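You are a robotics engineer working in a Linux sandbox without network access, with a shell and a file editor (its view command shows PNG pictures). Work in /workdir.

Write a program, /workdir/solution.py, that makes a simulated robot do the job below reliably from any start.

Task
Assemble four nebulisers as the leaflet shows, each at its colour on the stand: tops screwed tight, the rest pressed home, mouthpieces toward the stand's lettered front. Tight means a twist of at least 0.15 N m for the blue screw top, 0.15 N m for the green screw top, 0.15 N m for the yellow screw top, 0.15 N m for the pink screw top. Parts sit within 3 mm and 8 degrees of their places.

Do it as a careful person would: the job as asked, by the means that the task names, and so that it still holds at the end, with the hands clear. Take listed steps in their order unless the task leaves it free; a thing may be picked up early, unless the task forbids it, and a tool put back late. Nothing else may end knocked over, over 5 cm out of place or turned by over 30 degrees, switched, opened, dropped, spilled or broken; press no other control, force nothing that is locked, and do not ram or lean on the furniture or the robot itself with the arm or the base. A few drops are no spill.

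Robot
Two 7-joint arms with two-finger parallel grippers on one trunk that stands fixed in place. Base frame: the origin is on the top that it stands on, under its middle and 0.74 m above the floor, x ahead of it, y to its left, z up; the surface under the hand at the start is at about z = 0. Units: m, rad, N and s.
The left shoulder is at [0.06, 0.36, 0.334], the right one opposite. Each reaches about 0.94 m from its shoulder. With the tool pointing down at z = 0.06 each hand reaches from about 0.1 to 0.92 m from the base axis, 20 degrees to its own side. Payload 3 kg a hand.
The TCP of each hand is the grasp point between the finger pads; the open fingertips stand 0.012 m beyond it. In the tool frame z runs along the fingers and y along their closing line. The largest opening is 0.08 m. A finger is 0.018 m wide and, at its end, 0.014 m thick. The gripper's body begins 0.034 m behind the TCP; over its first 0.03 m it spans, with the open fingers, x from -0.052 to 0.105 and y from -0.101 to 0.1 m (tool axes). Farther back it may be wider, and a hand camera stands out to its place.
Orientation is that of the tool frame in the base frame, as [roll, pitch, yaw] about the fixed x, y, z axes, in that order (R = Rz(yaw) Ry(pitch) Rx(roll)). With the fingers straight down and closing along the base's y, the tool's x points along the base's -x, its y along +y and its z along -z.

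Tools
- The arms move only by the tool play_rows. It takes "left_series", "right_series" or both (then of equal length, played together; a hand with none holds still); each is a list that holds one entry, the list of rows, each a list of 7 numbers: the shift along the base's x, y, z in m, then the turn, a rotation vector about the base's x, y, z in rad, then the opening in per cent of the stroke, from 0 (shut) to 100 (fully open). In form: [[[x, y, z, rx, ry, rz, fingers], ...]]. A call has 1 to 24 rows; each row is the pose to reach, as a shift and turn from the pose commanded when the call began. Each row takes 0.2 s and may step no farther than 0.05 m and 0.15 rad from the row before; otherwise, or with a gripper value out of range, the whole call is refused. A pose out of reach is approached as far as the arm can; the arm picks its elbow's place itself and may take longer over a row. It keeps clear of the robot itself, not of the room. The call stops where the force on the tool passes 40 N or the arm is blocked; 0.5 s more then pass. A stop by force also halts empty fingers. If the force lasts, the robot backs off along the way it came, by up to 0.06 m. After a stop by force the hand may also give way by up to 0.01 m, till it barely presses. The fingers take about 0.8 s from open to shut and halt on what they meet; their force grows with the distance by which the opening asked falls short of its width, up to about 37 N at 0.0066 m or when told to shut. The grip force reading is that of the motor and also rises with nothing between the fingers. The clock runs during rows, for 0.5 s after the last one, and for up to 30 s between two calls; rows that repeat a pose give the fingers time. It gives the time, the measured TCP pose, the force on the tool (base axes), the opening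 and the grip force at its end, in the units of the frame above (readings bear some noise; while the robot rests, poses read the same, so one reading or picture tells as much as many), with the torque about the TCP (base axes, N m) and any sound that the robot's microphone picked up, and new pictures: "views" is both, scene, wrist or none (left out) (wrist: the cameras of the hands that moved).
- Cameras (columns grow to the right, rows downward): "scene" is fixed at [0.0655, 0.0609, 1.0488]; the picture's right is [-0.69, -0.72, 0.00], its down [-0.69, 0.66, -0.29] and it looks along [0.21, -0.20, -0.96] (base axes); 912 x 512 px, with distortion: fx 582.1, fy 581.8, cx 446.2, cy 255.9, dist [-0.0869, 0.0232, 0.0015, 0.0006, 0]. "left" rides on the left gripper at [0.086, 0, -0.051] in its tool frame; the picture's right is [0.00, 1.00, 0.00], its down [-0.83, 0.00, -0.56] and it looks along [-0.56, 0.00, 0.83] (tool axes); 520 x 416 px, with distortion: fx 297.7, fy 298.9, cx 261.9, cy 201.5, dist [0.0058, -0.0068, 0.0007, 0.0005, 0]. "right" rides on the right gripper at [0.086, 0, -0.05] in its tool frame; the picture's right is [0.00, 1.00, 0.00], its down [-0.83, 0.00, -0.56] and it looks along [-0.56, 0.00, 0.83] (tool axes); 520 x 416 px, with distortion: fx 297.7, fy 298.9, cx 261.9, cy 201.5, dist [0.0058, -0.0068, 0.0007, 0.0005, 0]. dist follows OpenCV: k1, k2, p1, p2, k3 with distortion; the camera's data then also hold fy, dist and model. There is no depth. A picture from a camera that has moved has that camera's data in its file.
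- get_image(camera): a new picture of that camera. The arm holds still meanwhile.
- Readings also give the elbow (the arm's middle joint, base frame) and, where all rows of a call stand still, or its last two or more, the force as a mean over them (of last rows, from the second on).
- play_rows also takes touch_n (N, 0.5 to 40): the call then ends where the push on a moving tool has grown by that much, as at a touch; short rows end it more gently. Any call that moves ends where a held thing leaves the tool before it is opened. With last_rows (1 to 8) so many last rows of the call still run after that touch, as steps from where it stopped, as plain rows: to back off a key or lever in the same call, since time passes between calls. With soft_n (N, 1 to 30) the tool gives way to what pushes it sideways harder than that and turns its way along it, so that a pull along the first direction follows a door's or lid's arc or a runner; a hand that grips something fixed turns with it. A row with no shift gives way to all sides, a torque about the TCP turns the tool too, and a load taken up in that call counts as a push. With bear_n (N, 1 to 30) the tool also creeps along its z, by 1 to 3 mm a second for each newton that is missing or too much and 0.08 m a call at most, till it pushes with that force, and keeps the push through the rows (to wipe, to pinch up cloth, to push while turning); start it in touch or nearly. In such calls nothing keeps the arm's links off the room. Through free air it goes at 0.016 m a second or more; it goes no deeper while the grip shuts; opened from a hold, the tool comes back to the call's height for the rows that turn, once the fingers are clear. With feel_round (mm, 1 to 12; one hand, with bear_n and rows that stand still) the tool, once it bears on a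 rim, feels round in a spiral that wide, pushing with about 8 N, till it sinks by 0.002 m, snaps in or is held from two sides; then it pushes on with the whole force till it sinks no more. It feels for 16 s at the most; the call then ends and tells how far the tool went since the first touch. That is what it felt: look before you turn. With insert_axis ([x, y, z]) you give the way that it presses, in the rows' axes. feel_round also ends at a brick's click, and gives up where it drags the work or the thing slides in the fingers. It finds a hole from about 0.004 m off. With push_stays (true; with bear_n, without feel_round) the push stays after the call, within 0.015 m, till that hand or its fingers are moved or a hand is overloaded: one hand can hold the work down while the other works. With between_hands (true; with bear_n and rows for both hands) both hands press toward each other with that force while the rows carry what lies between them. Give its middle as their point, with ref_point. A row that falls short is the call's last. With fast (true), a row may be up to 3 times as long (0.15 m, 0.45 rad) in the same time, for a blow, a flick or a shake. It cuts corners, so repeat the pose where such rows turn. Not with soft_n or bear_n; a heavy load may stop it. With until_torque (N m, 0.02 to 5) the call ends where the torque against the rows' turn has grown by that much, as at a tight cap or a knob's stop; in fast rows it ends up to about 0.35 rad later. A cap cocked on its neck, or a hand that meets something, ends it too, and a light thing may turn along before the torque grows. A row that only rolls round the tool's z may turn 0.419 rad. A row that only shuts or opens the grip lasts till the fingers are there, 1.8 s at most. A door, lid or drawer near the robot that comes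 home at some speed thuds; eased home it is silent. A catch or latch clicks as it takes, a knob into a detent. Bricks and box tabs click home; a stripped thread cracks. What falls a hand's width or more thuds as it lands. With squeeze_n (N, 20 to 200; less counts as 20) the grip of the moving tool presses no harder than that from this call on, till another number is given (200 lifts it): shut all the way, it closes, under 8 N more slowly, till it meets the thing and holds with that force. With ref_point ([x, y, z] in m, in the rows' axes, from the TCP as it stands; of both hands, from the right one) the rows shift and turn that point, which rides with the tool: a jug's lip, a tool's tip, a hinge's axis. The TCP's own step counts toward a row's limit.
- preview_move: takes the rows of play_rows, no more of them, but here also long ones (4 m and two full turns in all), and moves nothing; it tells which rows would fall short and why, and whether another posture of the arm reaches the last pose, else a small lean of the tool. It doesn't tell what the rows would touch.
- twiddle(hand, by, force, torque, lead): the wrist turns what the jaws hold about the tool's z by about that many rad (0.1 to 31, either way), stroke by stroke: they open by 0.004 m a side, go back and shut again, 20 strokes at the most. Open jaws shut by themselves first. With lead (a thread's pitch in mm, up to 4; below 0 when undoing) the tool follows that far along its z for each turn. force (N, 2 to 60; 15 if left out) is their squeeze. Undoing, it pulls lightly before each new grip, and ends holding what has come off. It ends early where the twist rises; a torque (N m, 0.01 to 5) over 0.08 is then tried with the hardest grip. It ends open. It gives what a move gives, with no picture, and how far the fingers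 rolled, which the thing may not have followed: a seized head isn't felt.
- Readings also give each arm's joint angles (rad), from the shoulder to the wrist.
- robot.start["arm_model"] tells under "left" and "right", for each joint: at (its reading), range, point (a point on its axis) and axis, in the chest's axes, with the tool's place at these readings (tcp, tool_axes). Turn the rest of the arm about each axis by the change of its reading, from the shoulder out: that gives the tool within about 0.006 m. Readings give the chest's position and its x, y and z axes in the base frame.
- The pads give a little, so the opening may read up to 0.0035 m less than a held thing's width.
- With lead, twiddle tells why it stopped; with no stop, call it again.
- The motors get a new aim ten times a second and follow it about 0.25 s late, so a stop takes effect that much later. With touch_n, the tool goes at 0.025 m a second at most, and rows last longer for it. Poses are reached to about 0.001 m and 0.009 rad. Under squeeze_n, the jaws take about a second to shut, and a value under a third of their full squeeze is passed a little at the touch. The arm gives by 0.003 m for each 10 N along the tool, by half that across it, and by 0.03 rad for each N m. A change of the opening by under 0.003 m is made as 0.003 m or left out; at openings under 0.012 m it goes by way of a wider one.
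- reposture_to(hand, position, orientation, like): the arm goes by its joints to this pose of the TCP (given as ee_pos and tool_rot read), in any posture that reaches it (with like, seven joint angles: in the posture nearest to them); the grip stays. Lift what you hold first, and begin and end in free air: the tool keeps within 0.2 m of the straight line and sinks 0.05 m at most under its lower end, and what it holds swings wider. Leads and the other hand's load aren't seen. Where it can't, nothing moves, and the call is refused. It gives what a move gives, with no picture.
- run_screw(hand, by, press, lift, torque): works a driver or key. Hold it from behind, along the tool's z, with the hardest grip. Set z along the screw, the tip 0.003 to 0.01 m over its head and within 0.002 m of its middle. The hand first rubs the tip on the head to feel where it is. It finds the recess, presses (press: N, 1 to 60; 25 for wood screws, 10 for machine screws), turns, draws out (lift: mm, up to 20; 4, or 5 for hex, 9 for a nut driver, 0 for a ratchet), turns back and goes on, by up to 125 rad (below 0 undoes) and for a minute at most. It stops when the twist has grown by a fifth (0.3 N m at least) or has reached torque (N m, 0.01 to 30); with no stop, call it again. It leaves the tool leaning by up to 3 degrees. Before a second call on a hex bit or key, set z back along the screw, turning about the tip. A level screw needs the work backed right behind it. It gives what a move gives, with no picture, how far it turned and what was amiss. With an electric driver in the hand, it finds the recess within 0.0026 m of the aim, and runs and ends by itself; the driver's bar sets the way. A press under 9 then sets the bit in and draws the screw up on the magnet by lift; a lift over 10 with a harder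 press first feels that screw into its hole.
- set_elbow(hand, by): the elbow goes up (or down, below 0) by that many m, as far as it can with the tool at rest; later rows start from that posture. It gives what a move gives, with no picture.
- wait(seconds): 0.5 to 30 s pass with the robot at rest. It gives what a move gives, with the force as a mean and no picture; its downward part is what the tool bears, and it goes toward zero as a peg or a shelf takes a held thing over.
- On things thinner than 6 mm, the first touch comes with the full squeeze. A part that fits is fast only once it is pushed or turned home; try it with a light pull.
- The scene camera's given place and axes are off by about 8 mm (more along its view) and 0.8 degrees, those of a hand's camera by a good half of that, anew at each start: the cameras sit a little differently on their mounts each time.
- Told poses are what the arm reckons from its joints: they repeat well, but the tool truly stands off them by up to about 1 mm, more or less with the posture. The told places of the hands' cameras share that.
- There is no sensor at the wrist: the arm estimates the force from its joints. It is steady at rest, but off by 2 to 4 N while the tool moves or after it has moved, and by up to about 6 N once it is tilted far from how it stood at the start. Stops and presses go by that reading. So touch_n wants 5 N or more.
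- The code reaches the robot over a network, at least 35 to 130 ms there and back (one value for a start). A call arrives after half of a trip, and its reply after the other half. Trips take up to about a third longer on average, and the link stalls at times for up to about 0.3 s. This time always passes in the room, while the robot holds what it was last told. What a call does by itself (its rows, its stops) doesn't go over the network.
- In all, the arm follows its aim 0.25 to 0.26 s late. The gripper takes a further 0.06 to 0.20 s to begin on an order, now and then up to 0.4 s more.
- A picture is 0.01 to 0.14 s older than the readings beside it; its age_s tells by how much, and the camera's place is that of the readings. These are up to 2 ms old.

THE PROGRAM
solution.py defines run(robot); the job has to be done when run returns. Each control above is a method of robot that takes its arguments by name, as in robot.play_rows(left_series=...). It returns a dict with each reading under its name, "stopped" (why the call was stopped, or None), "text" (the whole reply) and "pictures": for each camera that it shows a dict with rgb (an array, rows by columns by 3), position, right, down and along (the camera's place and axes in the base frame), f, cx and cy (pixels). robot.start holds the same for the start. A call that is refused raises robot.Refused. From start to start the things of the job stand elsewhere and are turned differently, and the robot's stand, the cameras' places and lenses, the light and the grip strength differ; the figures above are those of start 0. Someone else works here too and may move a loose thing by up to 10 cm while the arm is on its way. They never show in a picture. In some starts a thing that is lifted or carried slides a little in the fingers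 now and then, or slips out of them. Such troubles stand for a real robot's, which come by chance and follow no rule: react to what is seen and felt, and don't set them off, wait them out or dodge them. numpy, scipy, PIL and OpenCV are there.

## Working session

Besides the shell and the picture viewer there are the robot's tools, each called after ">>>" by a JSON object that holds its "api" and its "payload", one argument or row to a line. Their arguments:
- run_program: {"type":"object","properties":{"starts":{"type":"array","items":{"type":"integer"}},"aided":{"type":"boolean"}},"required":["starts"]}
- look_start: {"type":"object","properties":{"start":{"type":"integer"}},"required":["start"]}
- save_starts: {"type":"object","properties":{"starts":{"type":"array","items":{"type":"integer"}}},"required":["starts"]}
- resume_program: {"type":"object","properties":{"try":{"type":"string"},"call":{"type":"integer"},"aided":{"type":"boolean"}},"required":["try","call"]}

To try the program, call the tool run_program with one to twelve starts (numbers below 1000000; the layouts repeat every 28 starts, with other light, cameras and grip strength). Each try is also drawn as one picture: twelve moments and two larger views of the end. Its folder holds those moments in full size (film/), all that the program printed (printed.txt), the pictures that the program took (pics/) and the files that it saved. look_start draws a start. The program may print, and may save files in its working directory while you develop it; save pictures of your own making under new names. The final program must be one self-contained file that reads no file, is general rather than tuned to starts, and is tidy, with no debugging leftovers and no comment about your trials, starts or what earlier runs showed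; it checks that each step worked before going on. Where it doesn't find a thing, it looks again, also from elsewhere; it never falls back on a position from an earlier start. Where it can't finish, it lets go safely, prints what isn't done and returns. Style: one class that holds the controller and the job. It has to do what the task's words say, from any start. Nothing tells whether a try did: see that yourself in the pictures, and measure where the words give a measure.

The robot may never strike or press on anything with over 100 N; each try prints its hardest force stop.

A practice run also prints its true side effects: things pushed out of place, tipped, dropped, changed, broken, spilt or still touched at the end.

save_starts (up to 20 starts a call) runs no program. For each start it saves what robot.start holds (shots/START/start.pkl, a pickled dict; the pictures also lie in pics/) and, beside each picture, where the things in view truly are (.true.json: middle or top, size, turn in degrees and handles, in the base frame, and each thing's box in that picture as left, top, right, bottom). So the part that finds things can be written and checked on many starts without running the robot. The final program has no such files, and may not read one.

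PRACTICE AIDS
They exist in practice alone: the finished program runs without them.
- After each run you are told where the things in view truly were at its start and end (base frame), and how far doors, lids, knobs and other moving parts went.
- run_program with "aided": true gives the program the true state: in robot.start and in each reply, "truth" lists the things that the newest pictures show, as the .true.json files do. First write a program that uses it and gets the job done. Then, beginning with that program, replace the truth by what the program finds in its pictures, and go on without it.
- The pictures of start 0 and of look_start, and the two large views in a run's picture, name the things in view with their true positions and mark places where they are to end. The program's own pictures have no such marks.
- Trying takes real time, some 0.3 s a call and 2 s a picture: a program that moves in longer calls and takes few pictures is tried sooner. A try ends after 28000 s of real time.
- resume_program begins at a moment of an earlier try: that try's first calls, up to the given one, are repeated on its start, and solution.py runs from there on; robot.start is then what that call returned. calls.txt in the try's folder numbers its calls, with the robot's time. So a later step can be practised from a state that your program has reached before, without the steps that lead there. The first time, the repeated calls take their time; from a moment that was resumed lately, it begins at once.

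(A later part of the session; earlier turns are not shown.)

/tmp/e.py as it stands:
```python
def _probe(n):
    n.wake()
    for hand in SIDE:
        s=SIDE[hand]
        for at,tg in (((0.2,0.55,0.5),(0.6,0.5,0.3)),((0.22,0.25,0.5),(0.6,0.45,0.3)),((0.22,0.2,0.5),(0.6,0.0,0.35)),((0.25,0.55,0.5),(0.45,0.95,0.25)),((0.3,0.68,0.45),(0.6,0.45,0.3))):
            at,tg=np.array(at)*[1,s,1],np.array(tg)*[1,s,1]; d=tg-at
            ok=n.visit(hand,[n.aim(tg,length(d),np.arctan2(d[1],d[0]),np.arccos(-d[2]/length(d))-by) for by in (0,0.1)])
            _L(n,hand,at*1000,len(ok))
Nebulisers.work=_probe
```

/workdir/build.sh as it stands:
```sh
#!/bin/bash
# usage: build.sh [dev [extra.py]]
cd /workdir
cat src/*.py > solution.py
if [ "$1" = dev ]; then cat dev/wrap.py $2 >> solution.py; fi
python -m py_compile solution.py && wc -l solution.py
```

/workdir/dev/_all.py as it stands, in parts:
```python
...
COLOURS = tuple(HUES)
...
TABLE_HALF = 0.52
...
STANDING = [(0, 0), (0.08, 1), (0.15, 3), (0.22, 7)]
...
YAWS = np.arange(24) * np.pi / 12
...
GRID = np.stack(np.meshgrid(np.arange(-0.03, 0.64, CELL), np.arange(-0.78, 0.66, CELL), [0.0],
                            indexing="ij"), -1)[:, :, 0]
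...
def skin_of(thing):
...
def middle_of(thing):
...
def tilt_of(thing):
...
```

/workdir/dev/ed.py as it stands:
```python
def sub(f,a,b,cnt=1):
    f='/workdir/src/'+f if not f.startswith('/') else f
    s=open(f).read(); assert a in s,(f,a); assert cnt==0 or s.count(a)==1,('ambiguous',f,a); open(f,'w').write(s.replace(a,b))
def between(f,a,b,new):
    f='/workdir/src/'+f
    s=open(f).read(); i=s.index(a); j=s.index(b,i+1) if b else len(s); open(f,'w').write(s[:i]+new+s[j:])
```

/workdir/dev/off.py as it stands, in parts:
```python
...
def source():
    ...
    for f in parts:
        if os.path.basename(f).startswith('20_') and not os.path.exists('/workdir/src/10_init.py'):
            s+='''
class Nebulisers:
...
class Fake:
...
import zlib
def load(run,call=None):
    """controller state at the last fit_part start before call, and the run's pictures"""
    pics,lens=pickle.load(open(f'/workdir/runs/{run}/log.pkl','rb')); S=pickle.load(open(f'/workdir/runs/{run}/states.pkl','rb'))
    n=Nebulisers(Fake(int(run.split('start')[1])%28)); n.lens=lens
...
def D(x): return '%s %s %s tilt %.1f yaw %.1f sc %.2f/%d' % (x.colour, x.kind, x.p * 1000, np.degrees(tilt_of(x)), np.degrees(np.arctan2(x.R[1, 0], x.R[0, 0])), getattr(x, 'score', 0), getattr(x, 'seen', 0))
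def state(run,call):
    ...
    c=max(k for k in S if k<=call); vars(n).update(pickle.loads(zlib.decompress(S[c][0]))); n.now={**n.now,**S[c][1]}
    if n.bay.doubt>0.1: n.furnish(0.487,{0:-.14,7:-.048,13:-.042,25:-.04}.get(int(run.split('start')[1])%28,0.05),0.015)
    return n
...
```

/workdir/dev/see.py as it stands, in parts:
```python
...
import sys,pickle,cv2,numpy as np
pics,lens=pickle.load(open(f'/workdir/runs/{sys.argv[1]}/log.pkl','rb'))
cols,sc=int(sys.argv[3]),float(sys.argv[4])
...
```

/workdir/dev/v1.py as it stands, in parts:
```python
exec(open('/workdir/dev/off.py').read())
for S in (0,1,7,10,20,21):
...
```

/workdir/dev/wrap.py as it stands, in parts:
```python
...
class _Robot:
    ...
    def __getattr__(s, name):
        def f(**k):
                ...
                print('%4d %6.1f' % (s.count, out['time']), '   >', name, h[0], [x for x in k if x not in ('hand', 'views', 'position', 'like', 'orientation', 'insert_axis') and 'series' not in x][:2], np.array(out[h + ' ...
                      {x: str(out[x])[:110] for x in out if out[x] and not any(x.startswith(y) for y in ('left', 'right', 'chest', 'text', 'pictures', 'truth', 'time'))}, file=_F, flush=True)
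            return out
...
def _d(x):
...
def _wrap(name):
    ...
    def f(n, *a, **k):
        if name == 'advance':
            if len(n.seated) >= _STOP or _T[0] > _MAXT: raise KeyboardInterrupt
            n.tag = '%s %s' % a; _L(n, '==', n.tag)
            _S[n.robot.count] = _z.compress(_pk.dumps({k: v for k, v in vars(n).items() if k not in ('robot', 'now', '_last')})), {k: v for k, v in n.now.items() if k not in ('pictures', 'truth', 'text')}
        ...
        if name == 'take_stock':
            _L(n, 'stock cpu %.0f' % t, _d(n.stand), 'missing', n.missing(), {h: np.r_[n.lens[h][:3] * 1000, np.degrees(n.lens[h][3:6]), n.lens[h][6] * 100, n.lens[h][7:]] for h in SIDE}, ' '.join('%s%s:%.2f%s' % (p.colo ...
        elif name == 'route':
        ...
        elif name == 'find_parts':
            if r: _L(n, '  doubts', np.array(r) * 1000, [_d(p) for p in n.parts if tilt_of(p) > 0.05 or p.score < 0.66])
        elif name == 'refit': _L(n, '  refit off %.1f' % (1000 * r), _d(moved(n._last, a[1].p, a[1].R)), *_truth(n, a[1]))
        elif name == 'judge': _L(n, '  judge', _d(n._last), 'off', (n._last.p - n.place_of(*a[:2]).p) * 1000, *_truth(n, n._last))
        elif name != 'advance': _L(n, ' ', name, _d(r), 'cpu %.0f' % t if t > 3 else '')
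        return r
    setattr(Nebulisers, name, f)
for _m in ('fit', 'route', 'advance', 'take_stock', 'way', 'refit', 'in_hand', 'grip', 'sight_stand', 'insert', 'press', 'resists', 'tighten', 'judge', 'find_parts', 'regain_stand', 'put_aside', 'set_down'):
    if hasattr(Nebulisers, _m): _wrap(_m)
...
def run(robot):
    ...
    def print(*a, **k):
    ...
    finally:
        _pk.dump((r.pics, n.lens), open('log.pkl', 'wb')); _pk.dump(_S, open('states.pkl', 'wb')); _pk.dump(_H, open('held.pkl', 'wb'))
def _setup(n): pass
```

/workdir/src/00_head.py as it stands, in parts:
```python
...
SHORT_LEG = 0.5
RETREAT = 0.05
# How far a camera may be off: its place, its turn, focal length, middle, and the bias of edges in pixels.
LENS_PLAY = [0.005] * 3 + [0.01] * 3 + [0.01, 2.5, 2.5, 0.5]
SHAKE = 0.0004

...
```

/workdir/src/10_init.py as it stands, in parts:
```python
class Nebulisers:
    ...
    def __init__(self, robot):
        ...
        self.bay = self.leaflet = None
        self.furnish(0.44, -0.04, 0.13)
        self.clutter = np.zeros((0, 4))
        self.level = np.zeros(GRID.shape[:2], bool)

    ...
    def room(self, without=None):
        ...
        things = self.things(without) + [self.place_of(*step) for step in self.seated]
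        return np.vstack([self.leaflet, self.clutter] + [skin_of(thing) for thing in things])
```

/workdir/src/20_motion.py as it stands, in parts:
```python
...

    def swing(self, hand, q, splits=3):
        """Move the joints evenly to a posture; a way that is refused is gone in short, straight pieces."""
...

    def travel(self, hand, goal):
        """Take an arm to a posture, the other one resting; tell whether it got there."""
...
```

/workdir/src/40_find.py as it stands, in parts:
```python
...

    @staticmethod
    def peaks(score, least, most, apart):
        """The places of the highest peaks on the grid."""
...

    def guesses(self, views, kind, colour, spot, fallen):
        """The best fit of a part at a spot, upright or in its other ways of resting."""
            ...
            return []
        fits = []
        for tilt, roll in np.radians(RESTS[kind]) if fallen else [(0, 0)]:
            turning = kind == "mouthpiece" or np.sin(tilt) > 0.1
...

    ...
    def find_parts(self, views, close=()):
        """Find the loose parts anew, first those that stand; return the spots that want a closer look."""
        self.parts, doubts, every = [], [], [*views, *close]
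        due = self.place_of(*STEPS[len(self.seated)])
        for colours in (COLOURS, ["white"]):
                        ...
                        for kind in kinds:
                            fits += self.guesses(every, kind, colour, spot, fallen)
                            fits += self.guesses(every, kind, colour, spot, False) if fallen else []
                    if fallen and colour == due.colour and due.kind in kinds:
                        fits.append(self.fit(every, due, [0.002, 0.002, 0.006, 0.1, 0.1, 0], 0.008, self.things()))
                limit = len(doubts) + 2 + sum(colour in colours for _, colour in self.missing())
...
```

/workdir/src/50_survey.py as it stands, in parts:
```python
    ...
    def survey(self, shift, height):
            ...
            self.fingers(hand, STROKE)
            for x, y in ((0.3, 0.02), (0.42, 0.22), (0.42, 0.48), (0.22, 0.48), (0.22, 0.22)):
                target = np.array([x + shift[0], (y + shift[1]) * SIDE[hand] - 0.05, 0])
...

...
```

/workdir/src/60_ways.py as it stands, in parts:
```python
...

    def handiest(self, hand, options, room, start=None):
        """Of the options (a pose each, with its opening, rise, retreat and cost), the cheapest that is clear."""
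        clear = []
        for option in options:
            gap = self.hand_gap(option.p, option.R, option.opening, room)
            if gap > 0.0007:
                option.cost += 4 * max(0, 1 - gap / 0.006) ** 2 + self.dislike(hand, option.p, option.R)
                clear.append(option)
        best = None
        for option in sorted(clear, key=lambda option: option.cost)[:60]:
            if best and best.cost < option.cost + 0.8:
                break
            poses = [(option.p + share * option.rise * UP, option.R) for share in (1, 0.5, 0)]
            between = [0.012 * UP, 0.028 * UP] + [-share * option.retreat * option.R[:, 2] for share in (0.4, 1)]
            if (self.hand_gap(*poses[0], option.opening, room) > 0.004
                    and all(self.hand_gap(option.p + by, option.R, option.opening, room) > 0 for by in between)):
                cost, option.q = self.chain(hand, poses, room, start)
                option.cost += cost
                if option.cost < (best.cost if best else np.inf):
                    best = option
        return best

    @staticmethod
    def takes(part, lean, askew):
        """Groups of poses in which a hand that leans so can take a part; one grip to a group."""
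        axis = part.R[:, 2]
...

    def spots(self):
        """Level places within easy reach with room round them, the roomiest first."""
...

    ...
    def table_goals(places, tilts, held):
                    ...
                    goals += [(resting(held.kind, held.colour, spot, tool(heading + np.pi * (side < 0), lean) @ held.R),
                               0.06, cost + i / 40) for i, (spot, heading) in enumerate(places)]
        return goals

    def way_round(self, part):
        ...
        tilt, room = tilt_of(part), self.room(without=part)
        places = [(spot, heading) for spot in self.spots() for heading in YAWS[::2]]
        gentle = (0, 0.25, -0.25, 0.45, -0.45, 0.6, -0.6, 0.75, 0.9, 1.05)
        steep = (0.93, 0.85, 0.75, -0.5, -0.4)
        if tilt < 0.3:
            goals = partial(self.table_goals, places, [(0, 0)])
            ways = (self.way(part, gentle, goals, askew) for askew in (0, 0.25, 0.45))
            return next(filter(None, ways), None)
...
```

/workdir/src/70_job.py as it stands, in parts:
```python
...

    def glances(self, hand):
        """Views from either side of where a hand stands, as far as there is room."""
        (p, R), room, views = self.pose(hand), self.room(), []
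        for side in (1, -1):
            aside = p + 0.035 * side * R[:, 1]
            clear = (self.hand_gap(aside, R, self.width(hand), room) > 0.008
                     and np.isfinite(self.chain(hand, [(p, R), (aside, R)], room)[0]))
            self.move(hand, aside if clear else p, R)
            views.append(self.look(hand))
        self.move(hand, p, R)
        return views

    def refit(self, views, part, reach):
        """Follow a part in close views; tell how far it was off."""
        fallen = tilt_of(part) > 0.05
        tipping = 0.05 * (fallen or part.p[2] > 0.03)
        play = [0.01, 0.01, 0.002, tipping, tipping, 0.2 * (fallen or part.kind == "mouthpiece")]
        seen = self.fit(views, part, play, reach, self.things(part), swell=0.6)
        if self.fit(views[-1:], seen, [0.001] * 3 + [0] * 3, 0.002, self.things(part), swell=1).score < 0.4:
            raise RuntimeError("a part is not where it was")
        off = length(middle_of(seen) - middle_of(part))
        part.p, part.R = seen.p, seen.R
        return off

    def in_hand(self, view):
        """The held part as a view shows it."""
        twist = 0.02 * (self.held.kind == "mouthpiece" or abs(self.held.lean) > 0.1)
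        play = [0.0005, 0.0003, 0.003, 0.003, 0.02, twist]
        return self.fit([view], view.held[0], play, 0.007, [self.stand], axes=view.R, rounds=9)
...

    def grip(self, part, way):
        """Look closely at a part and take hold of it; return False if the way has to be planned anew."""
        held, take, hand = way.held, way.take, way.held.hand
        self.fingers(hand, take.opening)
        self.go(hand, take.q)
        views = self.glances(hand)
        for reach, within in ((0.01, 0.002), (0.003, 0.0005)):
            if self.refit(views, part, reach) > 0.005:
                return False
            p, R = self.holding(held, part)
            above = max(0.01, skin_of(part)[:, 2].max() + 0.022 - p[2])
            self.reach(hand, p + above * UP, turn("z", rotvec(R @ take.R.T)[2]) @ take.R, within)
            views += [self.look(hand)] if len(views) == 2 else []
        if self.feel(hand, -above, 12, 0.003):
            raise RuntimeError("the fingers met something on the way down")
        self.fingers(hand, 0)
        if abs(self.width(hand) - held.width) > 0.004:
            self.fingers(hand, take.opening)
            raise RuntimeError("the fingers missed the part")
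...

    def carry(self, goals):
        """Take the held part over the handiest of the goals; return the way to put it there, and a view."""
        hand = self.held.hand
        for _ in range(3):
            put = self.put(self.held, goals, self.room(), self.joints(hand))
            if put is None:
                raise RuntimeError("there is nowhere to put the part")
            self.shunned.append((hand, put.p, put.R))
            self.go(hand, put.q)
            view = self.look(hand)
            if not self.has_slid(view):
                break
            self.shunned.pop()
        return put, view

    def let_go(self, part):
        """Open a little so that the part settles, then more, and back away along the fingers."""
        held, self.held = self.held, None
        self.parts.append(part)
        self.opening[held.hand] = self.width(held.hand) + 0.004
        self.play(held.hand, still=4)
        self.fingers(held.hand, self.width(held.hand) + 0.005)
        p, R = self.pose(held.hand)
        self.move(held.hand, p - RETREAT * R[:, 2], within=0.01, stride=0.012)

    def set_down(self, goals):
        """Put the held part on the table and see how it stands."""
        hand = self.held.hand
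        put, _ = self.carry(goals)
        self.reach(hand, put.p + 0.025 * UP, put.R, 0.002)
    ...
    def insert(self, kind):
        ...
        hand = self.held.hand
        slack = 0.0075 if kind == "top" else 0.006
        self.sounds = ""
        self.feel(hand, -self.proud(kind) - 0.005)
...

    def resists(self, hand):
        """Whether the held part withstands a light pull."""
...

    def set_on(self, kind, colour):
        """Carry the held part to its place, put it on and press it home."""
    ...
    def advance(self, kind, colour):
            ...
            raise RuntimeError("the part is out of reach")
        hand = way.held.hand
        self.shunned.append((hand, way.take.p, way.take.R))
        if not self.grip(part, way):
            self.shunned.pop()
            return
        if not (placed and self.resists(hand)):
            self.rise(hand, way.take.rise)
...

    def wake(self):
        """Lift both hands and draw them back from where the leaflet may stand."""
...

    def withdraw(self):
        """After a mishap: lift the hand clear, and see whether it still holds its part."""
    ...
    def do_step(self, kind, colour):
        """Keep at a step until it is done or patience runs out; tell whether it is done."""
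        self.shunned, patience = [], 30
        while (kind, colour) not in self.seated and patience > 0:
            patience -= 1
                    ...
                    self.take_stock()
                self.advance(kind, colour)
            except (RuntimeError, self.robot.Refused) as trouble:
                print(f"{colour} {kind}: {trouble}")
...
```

```bash
cd /workdir && python - <<'E'
exec(open('/workdir/dev/ed.py').read())
sub('00_head.py','SHAKE = 0.0004','SHAKE = 0.0005')
sub('00_head.py','RETREAT = 0.05\n','RETREAT = 0.05\nGIVE = 0.0003\n')
# guesses: seeds from what was known
sub('40_find.py','def guesses(self, views, kind, colour, spot, fallen):','def guesses(self, views, kind, colour, spot, fallen, seeds=()):')
sub('40_find.py','''        fits = []
        for tilt, roll''','''        fits = [self.fit(views[:3], seed, [0.01, 0.01, 0.001, 0, 0, 0.2], 0.005, rounds=4) for seed in seeds
                if (seed.kind, seed.colour) == (kind, colour) and length(middle_of(seed) - spot) < 0.04]
        for tilt, roll''')
sub('40_find.py','SHAKE2','SHAKE')
sub('40_find.py','''        self.parts, doubts, every = [], [], [*views, *close]
''','''        lying = [part for part in self.parts if tilt_of(part) > 0.3]
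        self.parts, doubts, every = [], [], [*views, *close]
''')
sub('40_find.py','''                            fits += self.guesses(every, kind, colour, spot, fallen)
                            fits += self.guesses(every, kind, colour, spot, False) if fallen else []
''','''                            fits += self.guesses(every, kind, colour, spot, False)
                            fits += self.guesses(every, kind, colour, spot, True, lying) if fallen else []
''')
sub('40_find.py','self.fit(every, due, [0.002, 0.002, 0.006, 0.1, 0.1, 0], 0.008, self.things()))','''self.fit(every, due, [0.002, 0.002, 0.006, 0.1, 0.1, 0], 0.008, self.things(),
                                             shake=SHAKE))''')
# bumps
sub('10_init.py','''        self.clutter = np.zeros((0, 4))
''','''        self.clutter = self.bumps = np.zeros((0, 4))
''')
sub('10_init.py','self.furnish(0.44, -0.04, 0.13)','self.furnish(0.44, -0.04, 0.14)')
sub('10_init.py','[self.leaflet, self.clutter]','[self.leaflet, self.clutter, self.bumps]')
between('20_motion.py','    def swing(','    def travel(','''    def reposture(self, hand, q):
        f = self.frames(hand, q)
        return self.call("reposture_to", hand=hand, position=f.p.tolist(), like=q.tolist(),
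                         orientation=Rotation.from_matrix(f.R).as_euler("xyz").tolist())

    def swing(self, hand, q, splits=3):
        """Move the joints evenly to a posture; a way that is refused is gone in short, straight pieces."""
        f, before = self.frames(hand, q), self.joints(hand)
        try:
            stopped = self.reposture(hand, q)
        except self.robot.Refused:
            if abs(q - before)[:6].max() < SHORT_LEG and abs(q - before)[6] < 2 * SHORT_LEG:
                return self.move(hand, f.p, f.R)
            return (splits > 0 and self.swing(hand, (before + q) / 2, splits - 1)
                    and self.leg_clear(hand, self.joints(hand), q, self.room()) and self.swing(hand, q, splits - 1))
        if stopped:
            self.bumps = np.vstack([self.bumps, *self.links(hand, self.joints(hand))[2:]])
            self.reposture(hand, before)
            raise RuntimeError("the arm was stopped on its way")
        self.trail[hand].append(before)
        return True

''')
between('60_ways.py','    def handiest(','    @staticmethod\n    def takes','''    def handiest(self, hand, options, room, start=None):
        """Of the options (a pose each, with its opening, rise, retreat and cost), the cheapest that is clear."""
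        for option in options:
            wrist = option.p - WRIST_TO_TCP[2] * option.R[:, 2] - SHOULDER[hand]
            strain = max(0, 0.3 - length(wrist[:2]), length(wrist) - 0.66)
            option.cost += 15 * strain + self.dislike(hand, option.p, option.R)
        best, tries = None, 0
        for option in sorted(options, key=lambda option: option.cost):
            least = best.cost if best else np.inf
            if tries == 50 or least < option.cost + 0.8:
                break
            gap = self.hand_gap(option.p, option.R, option.opening, room)
            option.cost += 4 * max(0, 1 - gap / 0.006) ** 2
            poses = [(option.p + share * option.rise * UP, option.R) for share in (1, 0.5, 0)]
            between = [0.012 * UP, 0.028 * UP] + [-share * option.retreat * option.R[:, 2] for share in (0.4, 1)]
            if (gap > 0.0007 and option.cost + 0.8 < least and self.hand_gap(*poses[0], option.opening, room) > 0.004
                    and all(self.hand_gap(option.p + by, option.R, option.opening, room) > 0 for by in between)):
                tries += 1
                cost, option.q = self.chain(hand, poses, room, start)
                option.cost += cost
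                if option.cost < least:
                    best = option
        return best

''')
between('60_ways.py','    def spots(','    @staticmethod\n    def table_goals','''    def places(self, without=None):
        """Level spots with room round them, also when the nebulisers stand, and headings; the roomiest first."""
        room = np.vstack([self.room(without)] + [skin_of(self.place_of("top", colour)) for colour in COLOURS])
        room = room[room[:, 2] < 0.1]
        spots = GRID[::8, ::8][self.level[::8, ::8]]
        spots = spots[(abs(spots[:, 0] - 0.32) < 0.16) & (abs(spots[:, 1] - self.bay.y) < TABLE_HALF - 0.03)]
        rating = []
        for spot in spots:
            apart = length(room[:, :2] - spot[:2]) - room[:, 3]
            reach = min(length(spot[:2] - shoulder[:2]) for shoulder in SHOULDER.values())
            rating.append(min(0.12, apart[room[:, 2] > 0.02].min()) + 0.3 * min(0.06, apart.min())
                          + 0.7 * min(0, reach - 0.3) if apart.min() > 0.022 else -1)
        chosen = []
        for i in np.argsort(rating)[::-1]:
            if rating[i] > 0.02 and len(chosen) < 12 and all(length(spots[i] - spot) > 0.06 for spot in chosen):
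                chosen.append(spots[i])
        return [(spot, heading) for spot in chosen for heading in YAWS[::2]]

''')
sub('60_ways.py','cost + i / 40','cost + i / 60')
sub('60_ways.py','''        places = [(spot, heading) for spot in self.spots() for heading in YAWS[::2]]
''','''        places = self.places(without=part)
''')
sub('60_ways.py','''            goals = partial(self.table_goals, places, [(0, 0)])
''','''            goals = partial(self.table_goals, self.places(), [(0, 0)])
''')
sub('70_job.py','''        places = [(spot, heading) for spot in self.spots() for heading in YAWS[::2]]
        self.set_down(partial(self.table_goals, places, STANDING + [(tilt_of(self.carried()), 12), (np.pi / 2, 15)]))
''','''        tilts = STANDING + [(tilt_of(self.carried()), 12), (np.pi / 2, 15)]
        self.set_down(partial(self.table_goals, self.places(), tilts))
''')
between('70_job.py','    def glances(','    def in_hand','''    def glances(self, hand):
        """Views from either side of where a hand stands, and from farther back if it leans."""
        (p, R), room, views = self.pose(hand), self.room(), []
        back = -0.06 * R[:, 2] * [1, 1, 0]
        for side in (1, -1):
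            aside = 0.035 * side * R[:, 1]
            clear = (at for at in (p + back + aside, p + back, p + aside)
                     if self.hand_gap(at, R, self.width(hand), room) > 0.008
                     and np.isfinite(self.chain(hand, [(p, R), (at, R)], room)[0]))
            self.move(hand, next(clear, p), R)
            views.append(self.look(hand))
        self.move(hand, p, R)
        return views

    def refit(self, views, part, reach):
        """Follow a part in close views; tell how far it was off."""
        fallen = tilt_of(part) > 0.05
        tipping = 0.05 * (fallen or part.p[2] > 0.03)
        play = [0.01, 0.01, 0.002, tipping, tipping, 0.2 * (fallen or part.kind == "mouthpiece")]
        seen = self.fit(views, part, play, reach, self.things(part), swell=0.6)
        last = self.fit(views[-1:], seen, [0.001] * 3 + [0] * 3, 0.002, self.things(part), swell=1)
        if (last if last.seen > 20 else seen).score < 0.4:
            raise RuntimeError("a part is not where it was")
        off = length(middle_of(seen) - middle_of(part))
        part.p, part.R = seen.p, seen.R
        return off

''')
between('70_job.py','    def grip(','        if self.feel(hand, -above','''    def grip(self, part, way):
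        """Look closely at a part and take hold of it; return False if the way has to be planned anew."""
        held, take, hand = way.held, way.take, way.held.hand
        self.shunned.append((hand, take.p, take.R))
        self.fingers(hand, take.opening)
        if not self.travel(hand, take.q):
            return False
        views = self.glances(hand)
        for reach, within in ((0.01, 0.002), (0.003, 0.0005)):
            if self.refit(views, part, reach) > 0.005:
                self.shunned.pop()
                return False
            p, R = self.holding(held, part)
            above = max(0.01, skin_of(part)[:, 2].max() + 0.022 - p[2])
            if not self.move(hand, p + above * UP, turn("z", rotvec(R @ take.R.T)[2]) @ take.R, within):
                return False
            views += [self.look(hand)] if len(views) == 2 else []
''')
between('70_job.py','    def carry(','    def set_down','''    def carry(self, goals):
        """Take the held part over the handiest of the goals; return the way to put it there, and a view."""
        hand = self.held.hand
        for _ in range(5):
            put = self.put(self.held, goals, self.room(), self.joints(hand))
            if put is None:
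                break
            if self.travel(hand, put.q):
                view = self.look(hand)
                if self.has_slid(view):
                    continue
                self.shunned.append((hand, put.p, put.R))
                return put, view
            self.shunned.append((hand, put.p, put.R))
        raise RuntimeError("there is nowhere to put the part")

    def let_go(self, part):
        """Open a little so that the part settles, then as far as it takes to back away along the fingers."""
        hand, self.held = self.held.hand, None
        self.parts.append(part)
        self.opening[hand] = self.width(hand) + 0.004
        self.play(hand, still=4)
        (p, R), room = self.pose(hand), self.room()
        way_out = np.linspace(p, p - RETREAT * R[:, 2], 6)
        self.fingers(hand, max(np.linspace(self.width(hand) + 0.005, STROKE, 8), key=lambda opening: min(
            0.004, *(self.hand_gap(at, R, opening, room) for at in way_out)) - 0.02 * opening))
        self.move(hand, way_out[-1], within=0.01, stride=0.012)

''')
sub('70_job.py','''        slack = 0.0075 if kind == "top" else 0.006
''','''        slack = 0.0075
''')
between('70_job.py','    def resists(','    def set_on','''    def relax(self, hand):
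        """Take back most of the push that a press leaves in the arm."""
        self.play(hand, GIVE * max(0, self.now[hand + "_contact_force"][2] - 4) * UP)

    def resists(self, hand):
        """Whether the held part withstands a light pull."""
        before = self.pose(hand)[0][2]
        self.play(hand, 0.0035 * UP, stride=0.001, still=2)
        fast = self.pose(hand)[0][2] - before < 0.0014
        self.play(hand, -0.0035 * UP)
        return fast

    def press(self, hand):
        """Press the held part down until it snaps home, harder if need be; tell whether it is fast."""
        if "snap" not in self.sounds:
            self.play(hand, still=12, bear_n=29, soft_n=4, insert_axis=[0, 0, -1])
            self.relax(hand)
        if "snap" not in self.sounds:
            self.feel(hand, -0.014, 32, 0.0006)
            self.relax(hand)
        return "snap" in self.sounds or self.resists(hand)

''')
sub('70_job.py','''        hand = way.held.hand
        self.shunned.append((hand, way.take.p, way.take.R))
        if not self.grip(part, way):
            self.shunned.pop()
            return
''','''        hand = way.held.hand
        if not self.grip(part, way):
            return
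''')
between('70_job.py','    def wake(','    def withdraw','''    def stand_up(self):
        """Work on a part that lies, before the nebulisers grow into the hand's way; tell whether one was handy."""
        for part in self.parts:
            way = tilt_of(part) > 0.3 and self.way_round(part)
            if way:
                if self.grip(part, way):
                    self.rise(way.held.hand, way.take.rise)
                    self.set_down(way.goals)
                return True
        return False

    def wake(self):
        """Lift both hands and draw them back from the wall."""
        for hand in SIDE:
            x, y, z = self.pose(hand)[0]
            self.move(hand, np.array([min(x, 0.38), y, max(z, 0.34)]), within=0.01)

''')
sub('70_job.py','''        self.shunned, patience = [], 30
''','''        self.shunned, self.bumps = [], np.zeros((0, 4))
        patience, chores = 36, 4
''')
sub('70_job.py','''                self.advance(kind, colour)
''','''                chores -= 1
                if chores < 0 or not self.stand_up():
                    chores = 0
                    self.advance(kind, colour)
''')
sub('50_survey.py','((0.3, 0.02), (0.42, 0.22), (0.42, 0.48), (0.22, 0.48), (0.22, 0.22))','((0.3, 0.02), (0.42, 0.22), (0.38, 0.46), (0.22, 0.48), (0.22, 0.22))')
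sub('/workdir/dev/off.py',"    if n.bay.doubt>0.1:","    n.bumps=np.zeros((0,4))\n    if n.bay.doubt>0.1:")
E
cat > /tmp/t8.py <<'E'
exec(open('/workdir/dev/off.py').read())
n=Nebulisers(Fake(0)); room=n.room()
for hand in SIDE:
  for x, y in ((0.3, 0.02), (0.42, 0.22), (0.38, 0.46), (0.22, 0.48), (0.22, 0.22)):
    t=np.array([x,y*SIDE[hand]-0.05,0]); poses=[n.aim(t,0.36,yaw) for yaw in YAWS[::2]]
    c=[n.chain(hand,[p],room)[0] if n.hand_gap(*p,STROKE,room)>0.015 else 99 for p in poses]
    print(hand,x,y,np.round(c,0))
def W(w): return 'None' if not w else 'way %s lean %.2f cost %.1f+%.1f take %s put %s q %s' % (w.held.hand, w.held.lean, w.take.cost, w.put.cost, w.take.p * 1000, w.put.p * 1000, w.put.q)
for run,c,kind in (('030_start13',0,'mouthpiece'),('030_start10',0,'mouthpiece'),('030_start10',980,'mouthpiece'),('030_start7',418,'cone')):
    S=pickle.load(open(f'/workdir/runs/{run}/states.pkl','rb')); n=state(run,max(c,min(S)))
    part=max([p for p in n.parts if p.kind==kind],key=tilt_of); t=time.process_time(); w=n.way_round(part); print(run,D(part),W(w),'%.0f s'%(time.process_time()-t))
    if w: print('   tilt at put',np.degrees(np.arccos((w.put.R@w.held.R)[2,2])))
E
python /tmp/t8.py
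```

```text
left 0.3 0.02 [0. 0. 0. 1. 1. 1. 1. 0. 0. 1. 1. 0.]
left 0.42 0.22 [inf 99.  0.  1.  1.  2.  1.  0.  0.  0.  0. 99.]
left 0.38 0.46 [99. 99. 99. 99. 99. inf  3.  3.  2.  0. 99. 99.]
left 0.22 0.48 [inf  1.  0.  1. inf inf inf inf inf inf  2.  0.]
left 0.22 0.22 [ 0.  0.  5. inf inf inf inf  1.  0.  0.  0.  0.]
right 0.3 0.02 [0. 0. 0. 0. 0. 0. 1. 2. 2. 1. 0. 0.]
right 0.42 0.22 [inf 99.  0.  0.  0.  1.  2.  2.  1. inf  0. 99.]
right 0.38 0.46 [99. 99. 99.  0.  5.  2.  3.  1. 99. 99. 99. 99.]
right 0.22 0.48 [inf  1.  7. inf inf inf inf  3.  0.  0.  0.  1.]
right 0.22 0.22 [ 0.  0.  0.  0.  4. inf inf inf inf inf  3.  0.]
030_start13 green mouthpiece [ 291.76 -263.     15.97] tilt 88.5 yaw 85.6 sc 0.51/458 way left lean 0.00 cost 4.4+0.9 take [ 276.8  -262.     24.87] put [405.24  32.22  21.87] q [ 0.35  0.31  0.37  2.47 -0.28  0.4  -3.23] 2 s
   tilt at put 88.47596336489902
030_start10 green mouthpiece [ 291.73 -162.01   15.99] tilt 87.6 yaw -45.9 sc 0.76/469 way left lean -0.50 cost 4.1+7.6 take [ 278.49 -154.99   27.96] put [172.47 516.52  18.93] q [-0.16  0.1  -0.42  2.87 -0.48  1.01 -0.15] 5 s
   tilt at put 8.594366926962152
030_start10 green mouthpiece [ 363.29 -503.51   12.94] tilt 88.7 yaw -148.4 sc 0.83/565 way right lean 0.93 cost 4.1+5.3 take [ 363.71 -488.52   24.18] put [ 410.98 -232.59   18.65] q [-0.15  0.22  0.38  2.57  0.35  0.75 -2.68] 19 s
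   tilt at put 8.594366926962536
030_start7 white cone [ 113.81 -462.08    3.  ] tilt 0.0 yaw 0.0 sc 0.74/77 None 6 s
```

```bash
cd /workdir && python - <<'E'
exec(open('/workdir/dev/ed.py').read())
sub('60_ways.py','''                          + 0.7 * min(0, reach - 0.3) if apart.min() > 0.022 else -1)''','''                          + 0.5 * min(0, reach - 0.32) if apart.min() > 0.022 and reach > 0.26 else -1)''')
W='/workdir/dev/wrap.py'
sub(W,"""        if name == 'advance':
            if len""","""        if name == 'advance' or (name == 'stand_up' and any(tilt_of(p) > 0.3 for p in n.parts)):
            if len""")
sub(W,"n.tag = '%s %s' % a;","n.tag = ' '.join(a) or 'stand_up';")
sub(W,"elif name != 'advance':","elif name not in ('advance', 'stand_up'):")
sub(W,"'put_aside', 'set_down'):","'put_aside', 'set_down', 'stand_up'):")
sub(W,"_pk.dump((r.pics, n.lens), open('log.pkl', 'wb')); ","[_pk.dump((r.pics[i:i + 40], n.lens), open('log%02d.pkl' % (i // 40), 'wb')) for i in range(0, len(r.pics), 40)]; ")
sub(W,"_d(n.stand), 'missing'","_d(n.stand), 'bay %.3f %.3f' % (n.bay.x, n.bay.y), 'missing'")
sub(W,"{h: np.r_[n.lens[h][:3] * 1000, np.degrees(n.lens[h][3:6]), n.lens[h][6] * 100, n.lens[h][7:]] for h in SIDE}, ","")
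sub(W,"'doubts', np" if False else "'  doubts', np.array(r) * 1000,","'  doubts', [np.round(x * 1000).astype(int).tolist() for x in r],")
sub(W,"""                      {x: str(out[x])[:110] for x in out if out[x] and not any(x.startswith(y) for y in ('left', 'right', 'chest', 'text', 'pictures', 'truth', 'time'))}""","""                      {x: str(out[x]).replace('the force on the tool changed by as much as was asked', 'touch')[:90].split('; the comm')[0] for x in out if out[x] and not any(x.startswith(y) for y in ('left', 'right', 'chest', 'text', 'pictures', 'truth', 'time', 'stops so', 'stopped ('))}""")
O='/workdir/dev/off.py'
sub(O,"""    pics,lens=pickle.load(open(f'/workdir/runs/{run}/log.pkl','rb')); S=""","""    pics,lens=logs(run); S=""")
sub(O,"def load(run","""def logs(run):
    L=[pickle.load(open(f,'rb')) for f in sorted(glob.glob(f'/workdir/runs/{run}/log*.pkl'))]
    return [p for l in L for p in l[0]],L[0][1]
def load(run""")
sub('/workdir/dev/see.py',"pics,lens=pickle.load(open(f'/workdir/runs/{sys.argv[1]}/log.pkl','rb'))","import glob\npics=[p for f in sorted(glob.glob(f'/workdir/runs/{sys.argv[1]}/log*.pkl')) for p in pickle.load(open(f,'rb'))[0]]")
E
printf '_MAXT = 4\n_STOP = 1\n' > /tmp/e.py; ./build.sh dev /tmp/e.py; python -m pyflakes solution.py 2>&1 | head
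```

```text
1679 solution.py
python3.13: No module named pyflakes
```

>>> {"api": "run_program", "payload": {
  "starts": [29,38,41],
  "aided": true
}}

```text
start 29: the program ran to its end; ended at 742 s after 397 calls; force stops 0; side effects: none; picture: runs/032_start29/film.png
truly, at the start (base frame, m): nebuliser stand middle [0.277, 0.06, 0.017], turned -88.0 degrees; jet cone middle [0.28, 0.455, 0.023], turned -90.0 degrees; jet cone middle [0.355, -0.355, 0.023], turned -90.0 degrees; jet cone middle [0.355, 0.335, 0.023], turned -90.0 degrees; blue nebuliser cup middle [0.355, 0.395, 0.025], turned -90.0 degrees; blue screw top middle [0.43, 0.395, 0.024], turned -90.0 degrees; blue valve chamber middle [0.43, -0.175, 0.024], turned -90.0 degrees; blue mouthpiece middle [0.273, 0.335, 0.03], turned -90.0 degrees; green nebuliser cup middle [0.355, -0.235, 0.025], turned -90.0 degrees; green screw top middle [0.43, -0.295, 0.024], turned -90.0 degrees; green valve chamber middle [0.355, 0.275, 0.024], turned -90.0 degrees; green mouthpiece middle [0.268, -0.174, 0.017], turned 43.0 degrees; yellow nebuliser cup middle [0.43, 0.335, 0.025], turned -90.0 degrees; yellow screw top middle [0.28, 0.395, 0.024], turned -90.0 degrees; yellow valve chamber middle [0.355, -0.175, 0.024], turned -90.0 degrees; yellow infant mask middle [0.43, -0.355, 0.027], turned -90.0 degrees
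truly, at the end (base frame, m): nebuliser stand middle [0.277, 0.06, 0.017], turned -88.0 degrees; jet cone middle [0.193, -0.297, 0.019], turned -142.0 degrees; jet cone middle [0.28, 0.455, 0.023], turned -90.0 degrees; jet cone middle [0.355, -0.355, 0.023], turned -90.0 degrees; jet cone middle [0.355, 0.335, 0.023], turned -90.0 degrees; blue nebuliser cup middle [0.274, 0.174, 0.043], turned -133.0 degrees; blue screw top middle [0.43, 0.395, 0.024], turned -90.0 degrees; blue mouthpiece middle [0.273, 0.335, 0.03], turned -90.0 degrees; green nebuliser cup middle [0.355, -0.235, 0.025], turned -90.0 degrees; green valve chamber middle [0.355, 0.275, 0.024], turned -90.0 degrees; green mouthpiece middle [0.328, 0.566, 0.013], turned 59.0 degrees; yellow nebuliser cup middle [0.43, 0.335, 0.025], turned -90.0 degrees; yellow screw top middle [0.28, 0.395, 0.024], turned -90.0 degrees; yellow infant mask middle [0.43, -0.355, 0.027], turned -90.0 degrees; pink nebuliser cup middle [0.26, -0.3, 0.025], turned 168.0 degrees; pink screw top middle [0.28, -0.235, 0.024], turned -90.0 degrees
430 blue cup: the arm was stopped on its way
553 blue cup: a part is not where it was

start 38: the program ran to its end; ended at 431 s after 243 calls; force stops 0; side effects: none; picture: runs/032_start38/film.png
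truly, at the start (base frame, m): nebuliser stand middle [0.282, 0.053, 0.017], turned -89.0 degrees; jet cone middle [0.178, -0.317, 0.019], turned -8.0 degrees; jet cone middle [0.262, 0.449, 0.023], turned -88.0 degrees; jet cone middle [0.355, -0.355, 0.023], turned -90.0 degrees; jet cone middle [0.341, 0.331, 0.023], turned -88.0 degrees; blue nebuliser cup middle [0.339, 0.391, 0.025], turned -88.0 degrees; blue screw top middle [0.414, 0.393, 0.024], turned -88.0 degrees; blue valve chamber middle [0.43, -0.175, 0.024], turned -90.0 degrees; blue mouthpiece middle [0.259, 0.328, 0.03], turned -88.0 degrees; green nebuliser cup middle [0.355, -0.235, 0.025], turned -90.0 degrees; green screw top middle [0.43, -0.295, 0.024], turned -90.0 degrees; green valve chamber middle [0.343, 0.271, 0.024], turned -88.0 degrees; green mouthpiece middle [0.265, -0.157, 0.017], turned -75.0 degrees; yellow nebuliser cup middle [0.416, 0.333, 0.025], turned -88.0 degrees; yellow screw top middle [0.264, 0.389, 0.024], turned -88.0 degrees; yellow valve chamber middle [0.355, -0.175, 0.024], turned -90.0 degrees
truly, at the end (base frame, m): nebuliser stand middle [0.281, 0.052, 0.017], turned -89.0 degrees; jet cone middle [0.178, -0.317, 0.019], turned -8.0 degrees; jet cone middle [0.262, 0.449, 0.023], turned -88.0 degrees; jet cone middle [0.355, -0.355, 0.023], turned -90.0 degrees; jet cone middle [0.341, 0.331, 0.023], turned -88.0 degrees; blue nebuliser cup middle [0.281, 0.166, 0.043], turned 167.0 degrees; blue screw top middle [0.414, 0.393, 0.024], turned -88.0 degrees; blue valve chamber middle [0.43, -0.175, 0.024], turned -90.0 degrees; blue mouthpiece middle [0.259, 0.328, 0.03], turned -88.0 degrees; green nebuliser cup middle [0.355, -0.235, 0.025], turned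 -90.0 degrees; green screw top middle [0.43, -0.295, 0.024], turned -90.0 degrees; green valve chamber middle [0.343, 0.271, 0.024], turned -88.0 degrees; green mouthpiece middle [0.158, -0.04, 0.026], turned -62.0 degrees; yellow nebuliser cup middle [0.416, 0.333, 0.025], turned -88.0 degrees; yellow screw top middle [0.264, 0.389, 0.024], turned -88.0 degrees; yellow valve chamber middle [0.355, -0.175, 0.024], turned -90.0 degrees

start 41: the program ran to its end; ended at 466 s after 259 calls; force stops 0; side effects: none; picture: runs/032_start41/film.png
truly, at the start (base frame, m): nebuliser stand middle [0.287, -0.043, 0.017], turned -90.0 degrees; jet cone middle [0.173, -0.467, 0.019], turned -156.0 degrees; jet cone middle [0.249, 0.365, 0.023], turned -84.0 degrees; jet cone middle [0.355, -0.455, 0.023], turned -90.0 degrees; jet cone middle [0.337, 0.255, 0.023], turned -84.0 degrees; blue nebuliser cup middle [0.331, 0.314, 0.025], turned -84.0 degrees; blue screw top middle [0.405, 0.323, 0.024], turned -84.0 degrees; blue valve chamber middle [0.43, -0.275, 0.024], turned -90.0 degrees; blue mouthpiece middle [0.255, 0.245, 0.03], turned -84.0 degrees; green nebuliser cup middle [0.355, -0.335, 0.025], turned -90.0 degrees; green screw top middle [0.43, -0.395, 0.024], turned -90.0 degrees; green valve chamber middle [0.344, 0.195, 0.024], turned -84.0 degrees; green mouthpiece middle [0.265, -0.268, 0.017], turned -52.0 degrees; yellow nebuliser cup middle [0.412, 0.263, 0.025], turned -84.0 degrees; yellow screw top middle [0.256, 0.306, 0.024], turned -84.0 degrees; yellow valve chamber middle [0.355, -0.275, 0.024], turned -90.0 degrees
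truly, at the end (base frame, m): nebuliser stand middle [0.287, -0.043, 0.017], turned -90.0 degrees; jet cone middle [0.173, -0.467, 0.019], turned -156.0 degrees; jet cone middle [0.249, 0.365, 0.023], turned -84.0 degrees; jet cone middle [0.337, 0.255, 0.023], turned -84.0 degrees; blue nebuliser cup middle [0.289, 0.071, 0.043], turned -83.0 degrees; blue screw top middle [0.405, 0.323, 0.024], turned -84.0 degrees; blue mouthpiece middle [0.255, 0.245, 0.03], turned -84.0 degrees; green valve chamber middle [0.344, 0.195, 0.024], turned -84.0 degrees; green mouthpiece middle [0.158, 0.032, 0.026], turned -62.0 degrees; yellow nebuliser cup middle [0.412, 0.263, 0.025], turned -84.0 degrees; yellow screw top middle [0.256, 0.306, 0.024], turned -84.0 degrees; pink nebuliser cup middle [0.269, -0.41, 0.025], turned 159.0 degrees; pink screw top middle [0.28, -0.335, 0.024], turned -90.0 degrees; pink valve chamber middle [0.269, 0.187, 0.024], turned -84.0 degrees; pink infant mask middle [0.398, 0.382, 0.027], turned -84.0 degrees; washed parts tray middle [0.334, 0.284, 0.007], turned -84.0 degrees
```

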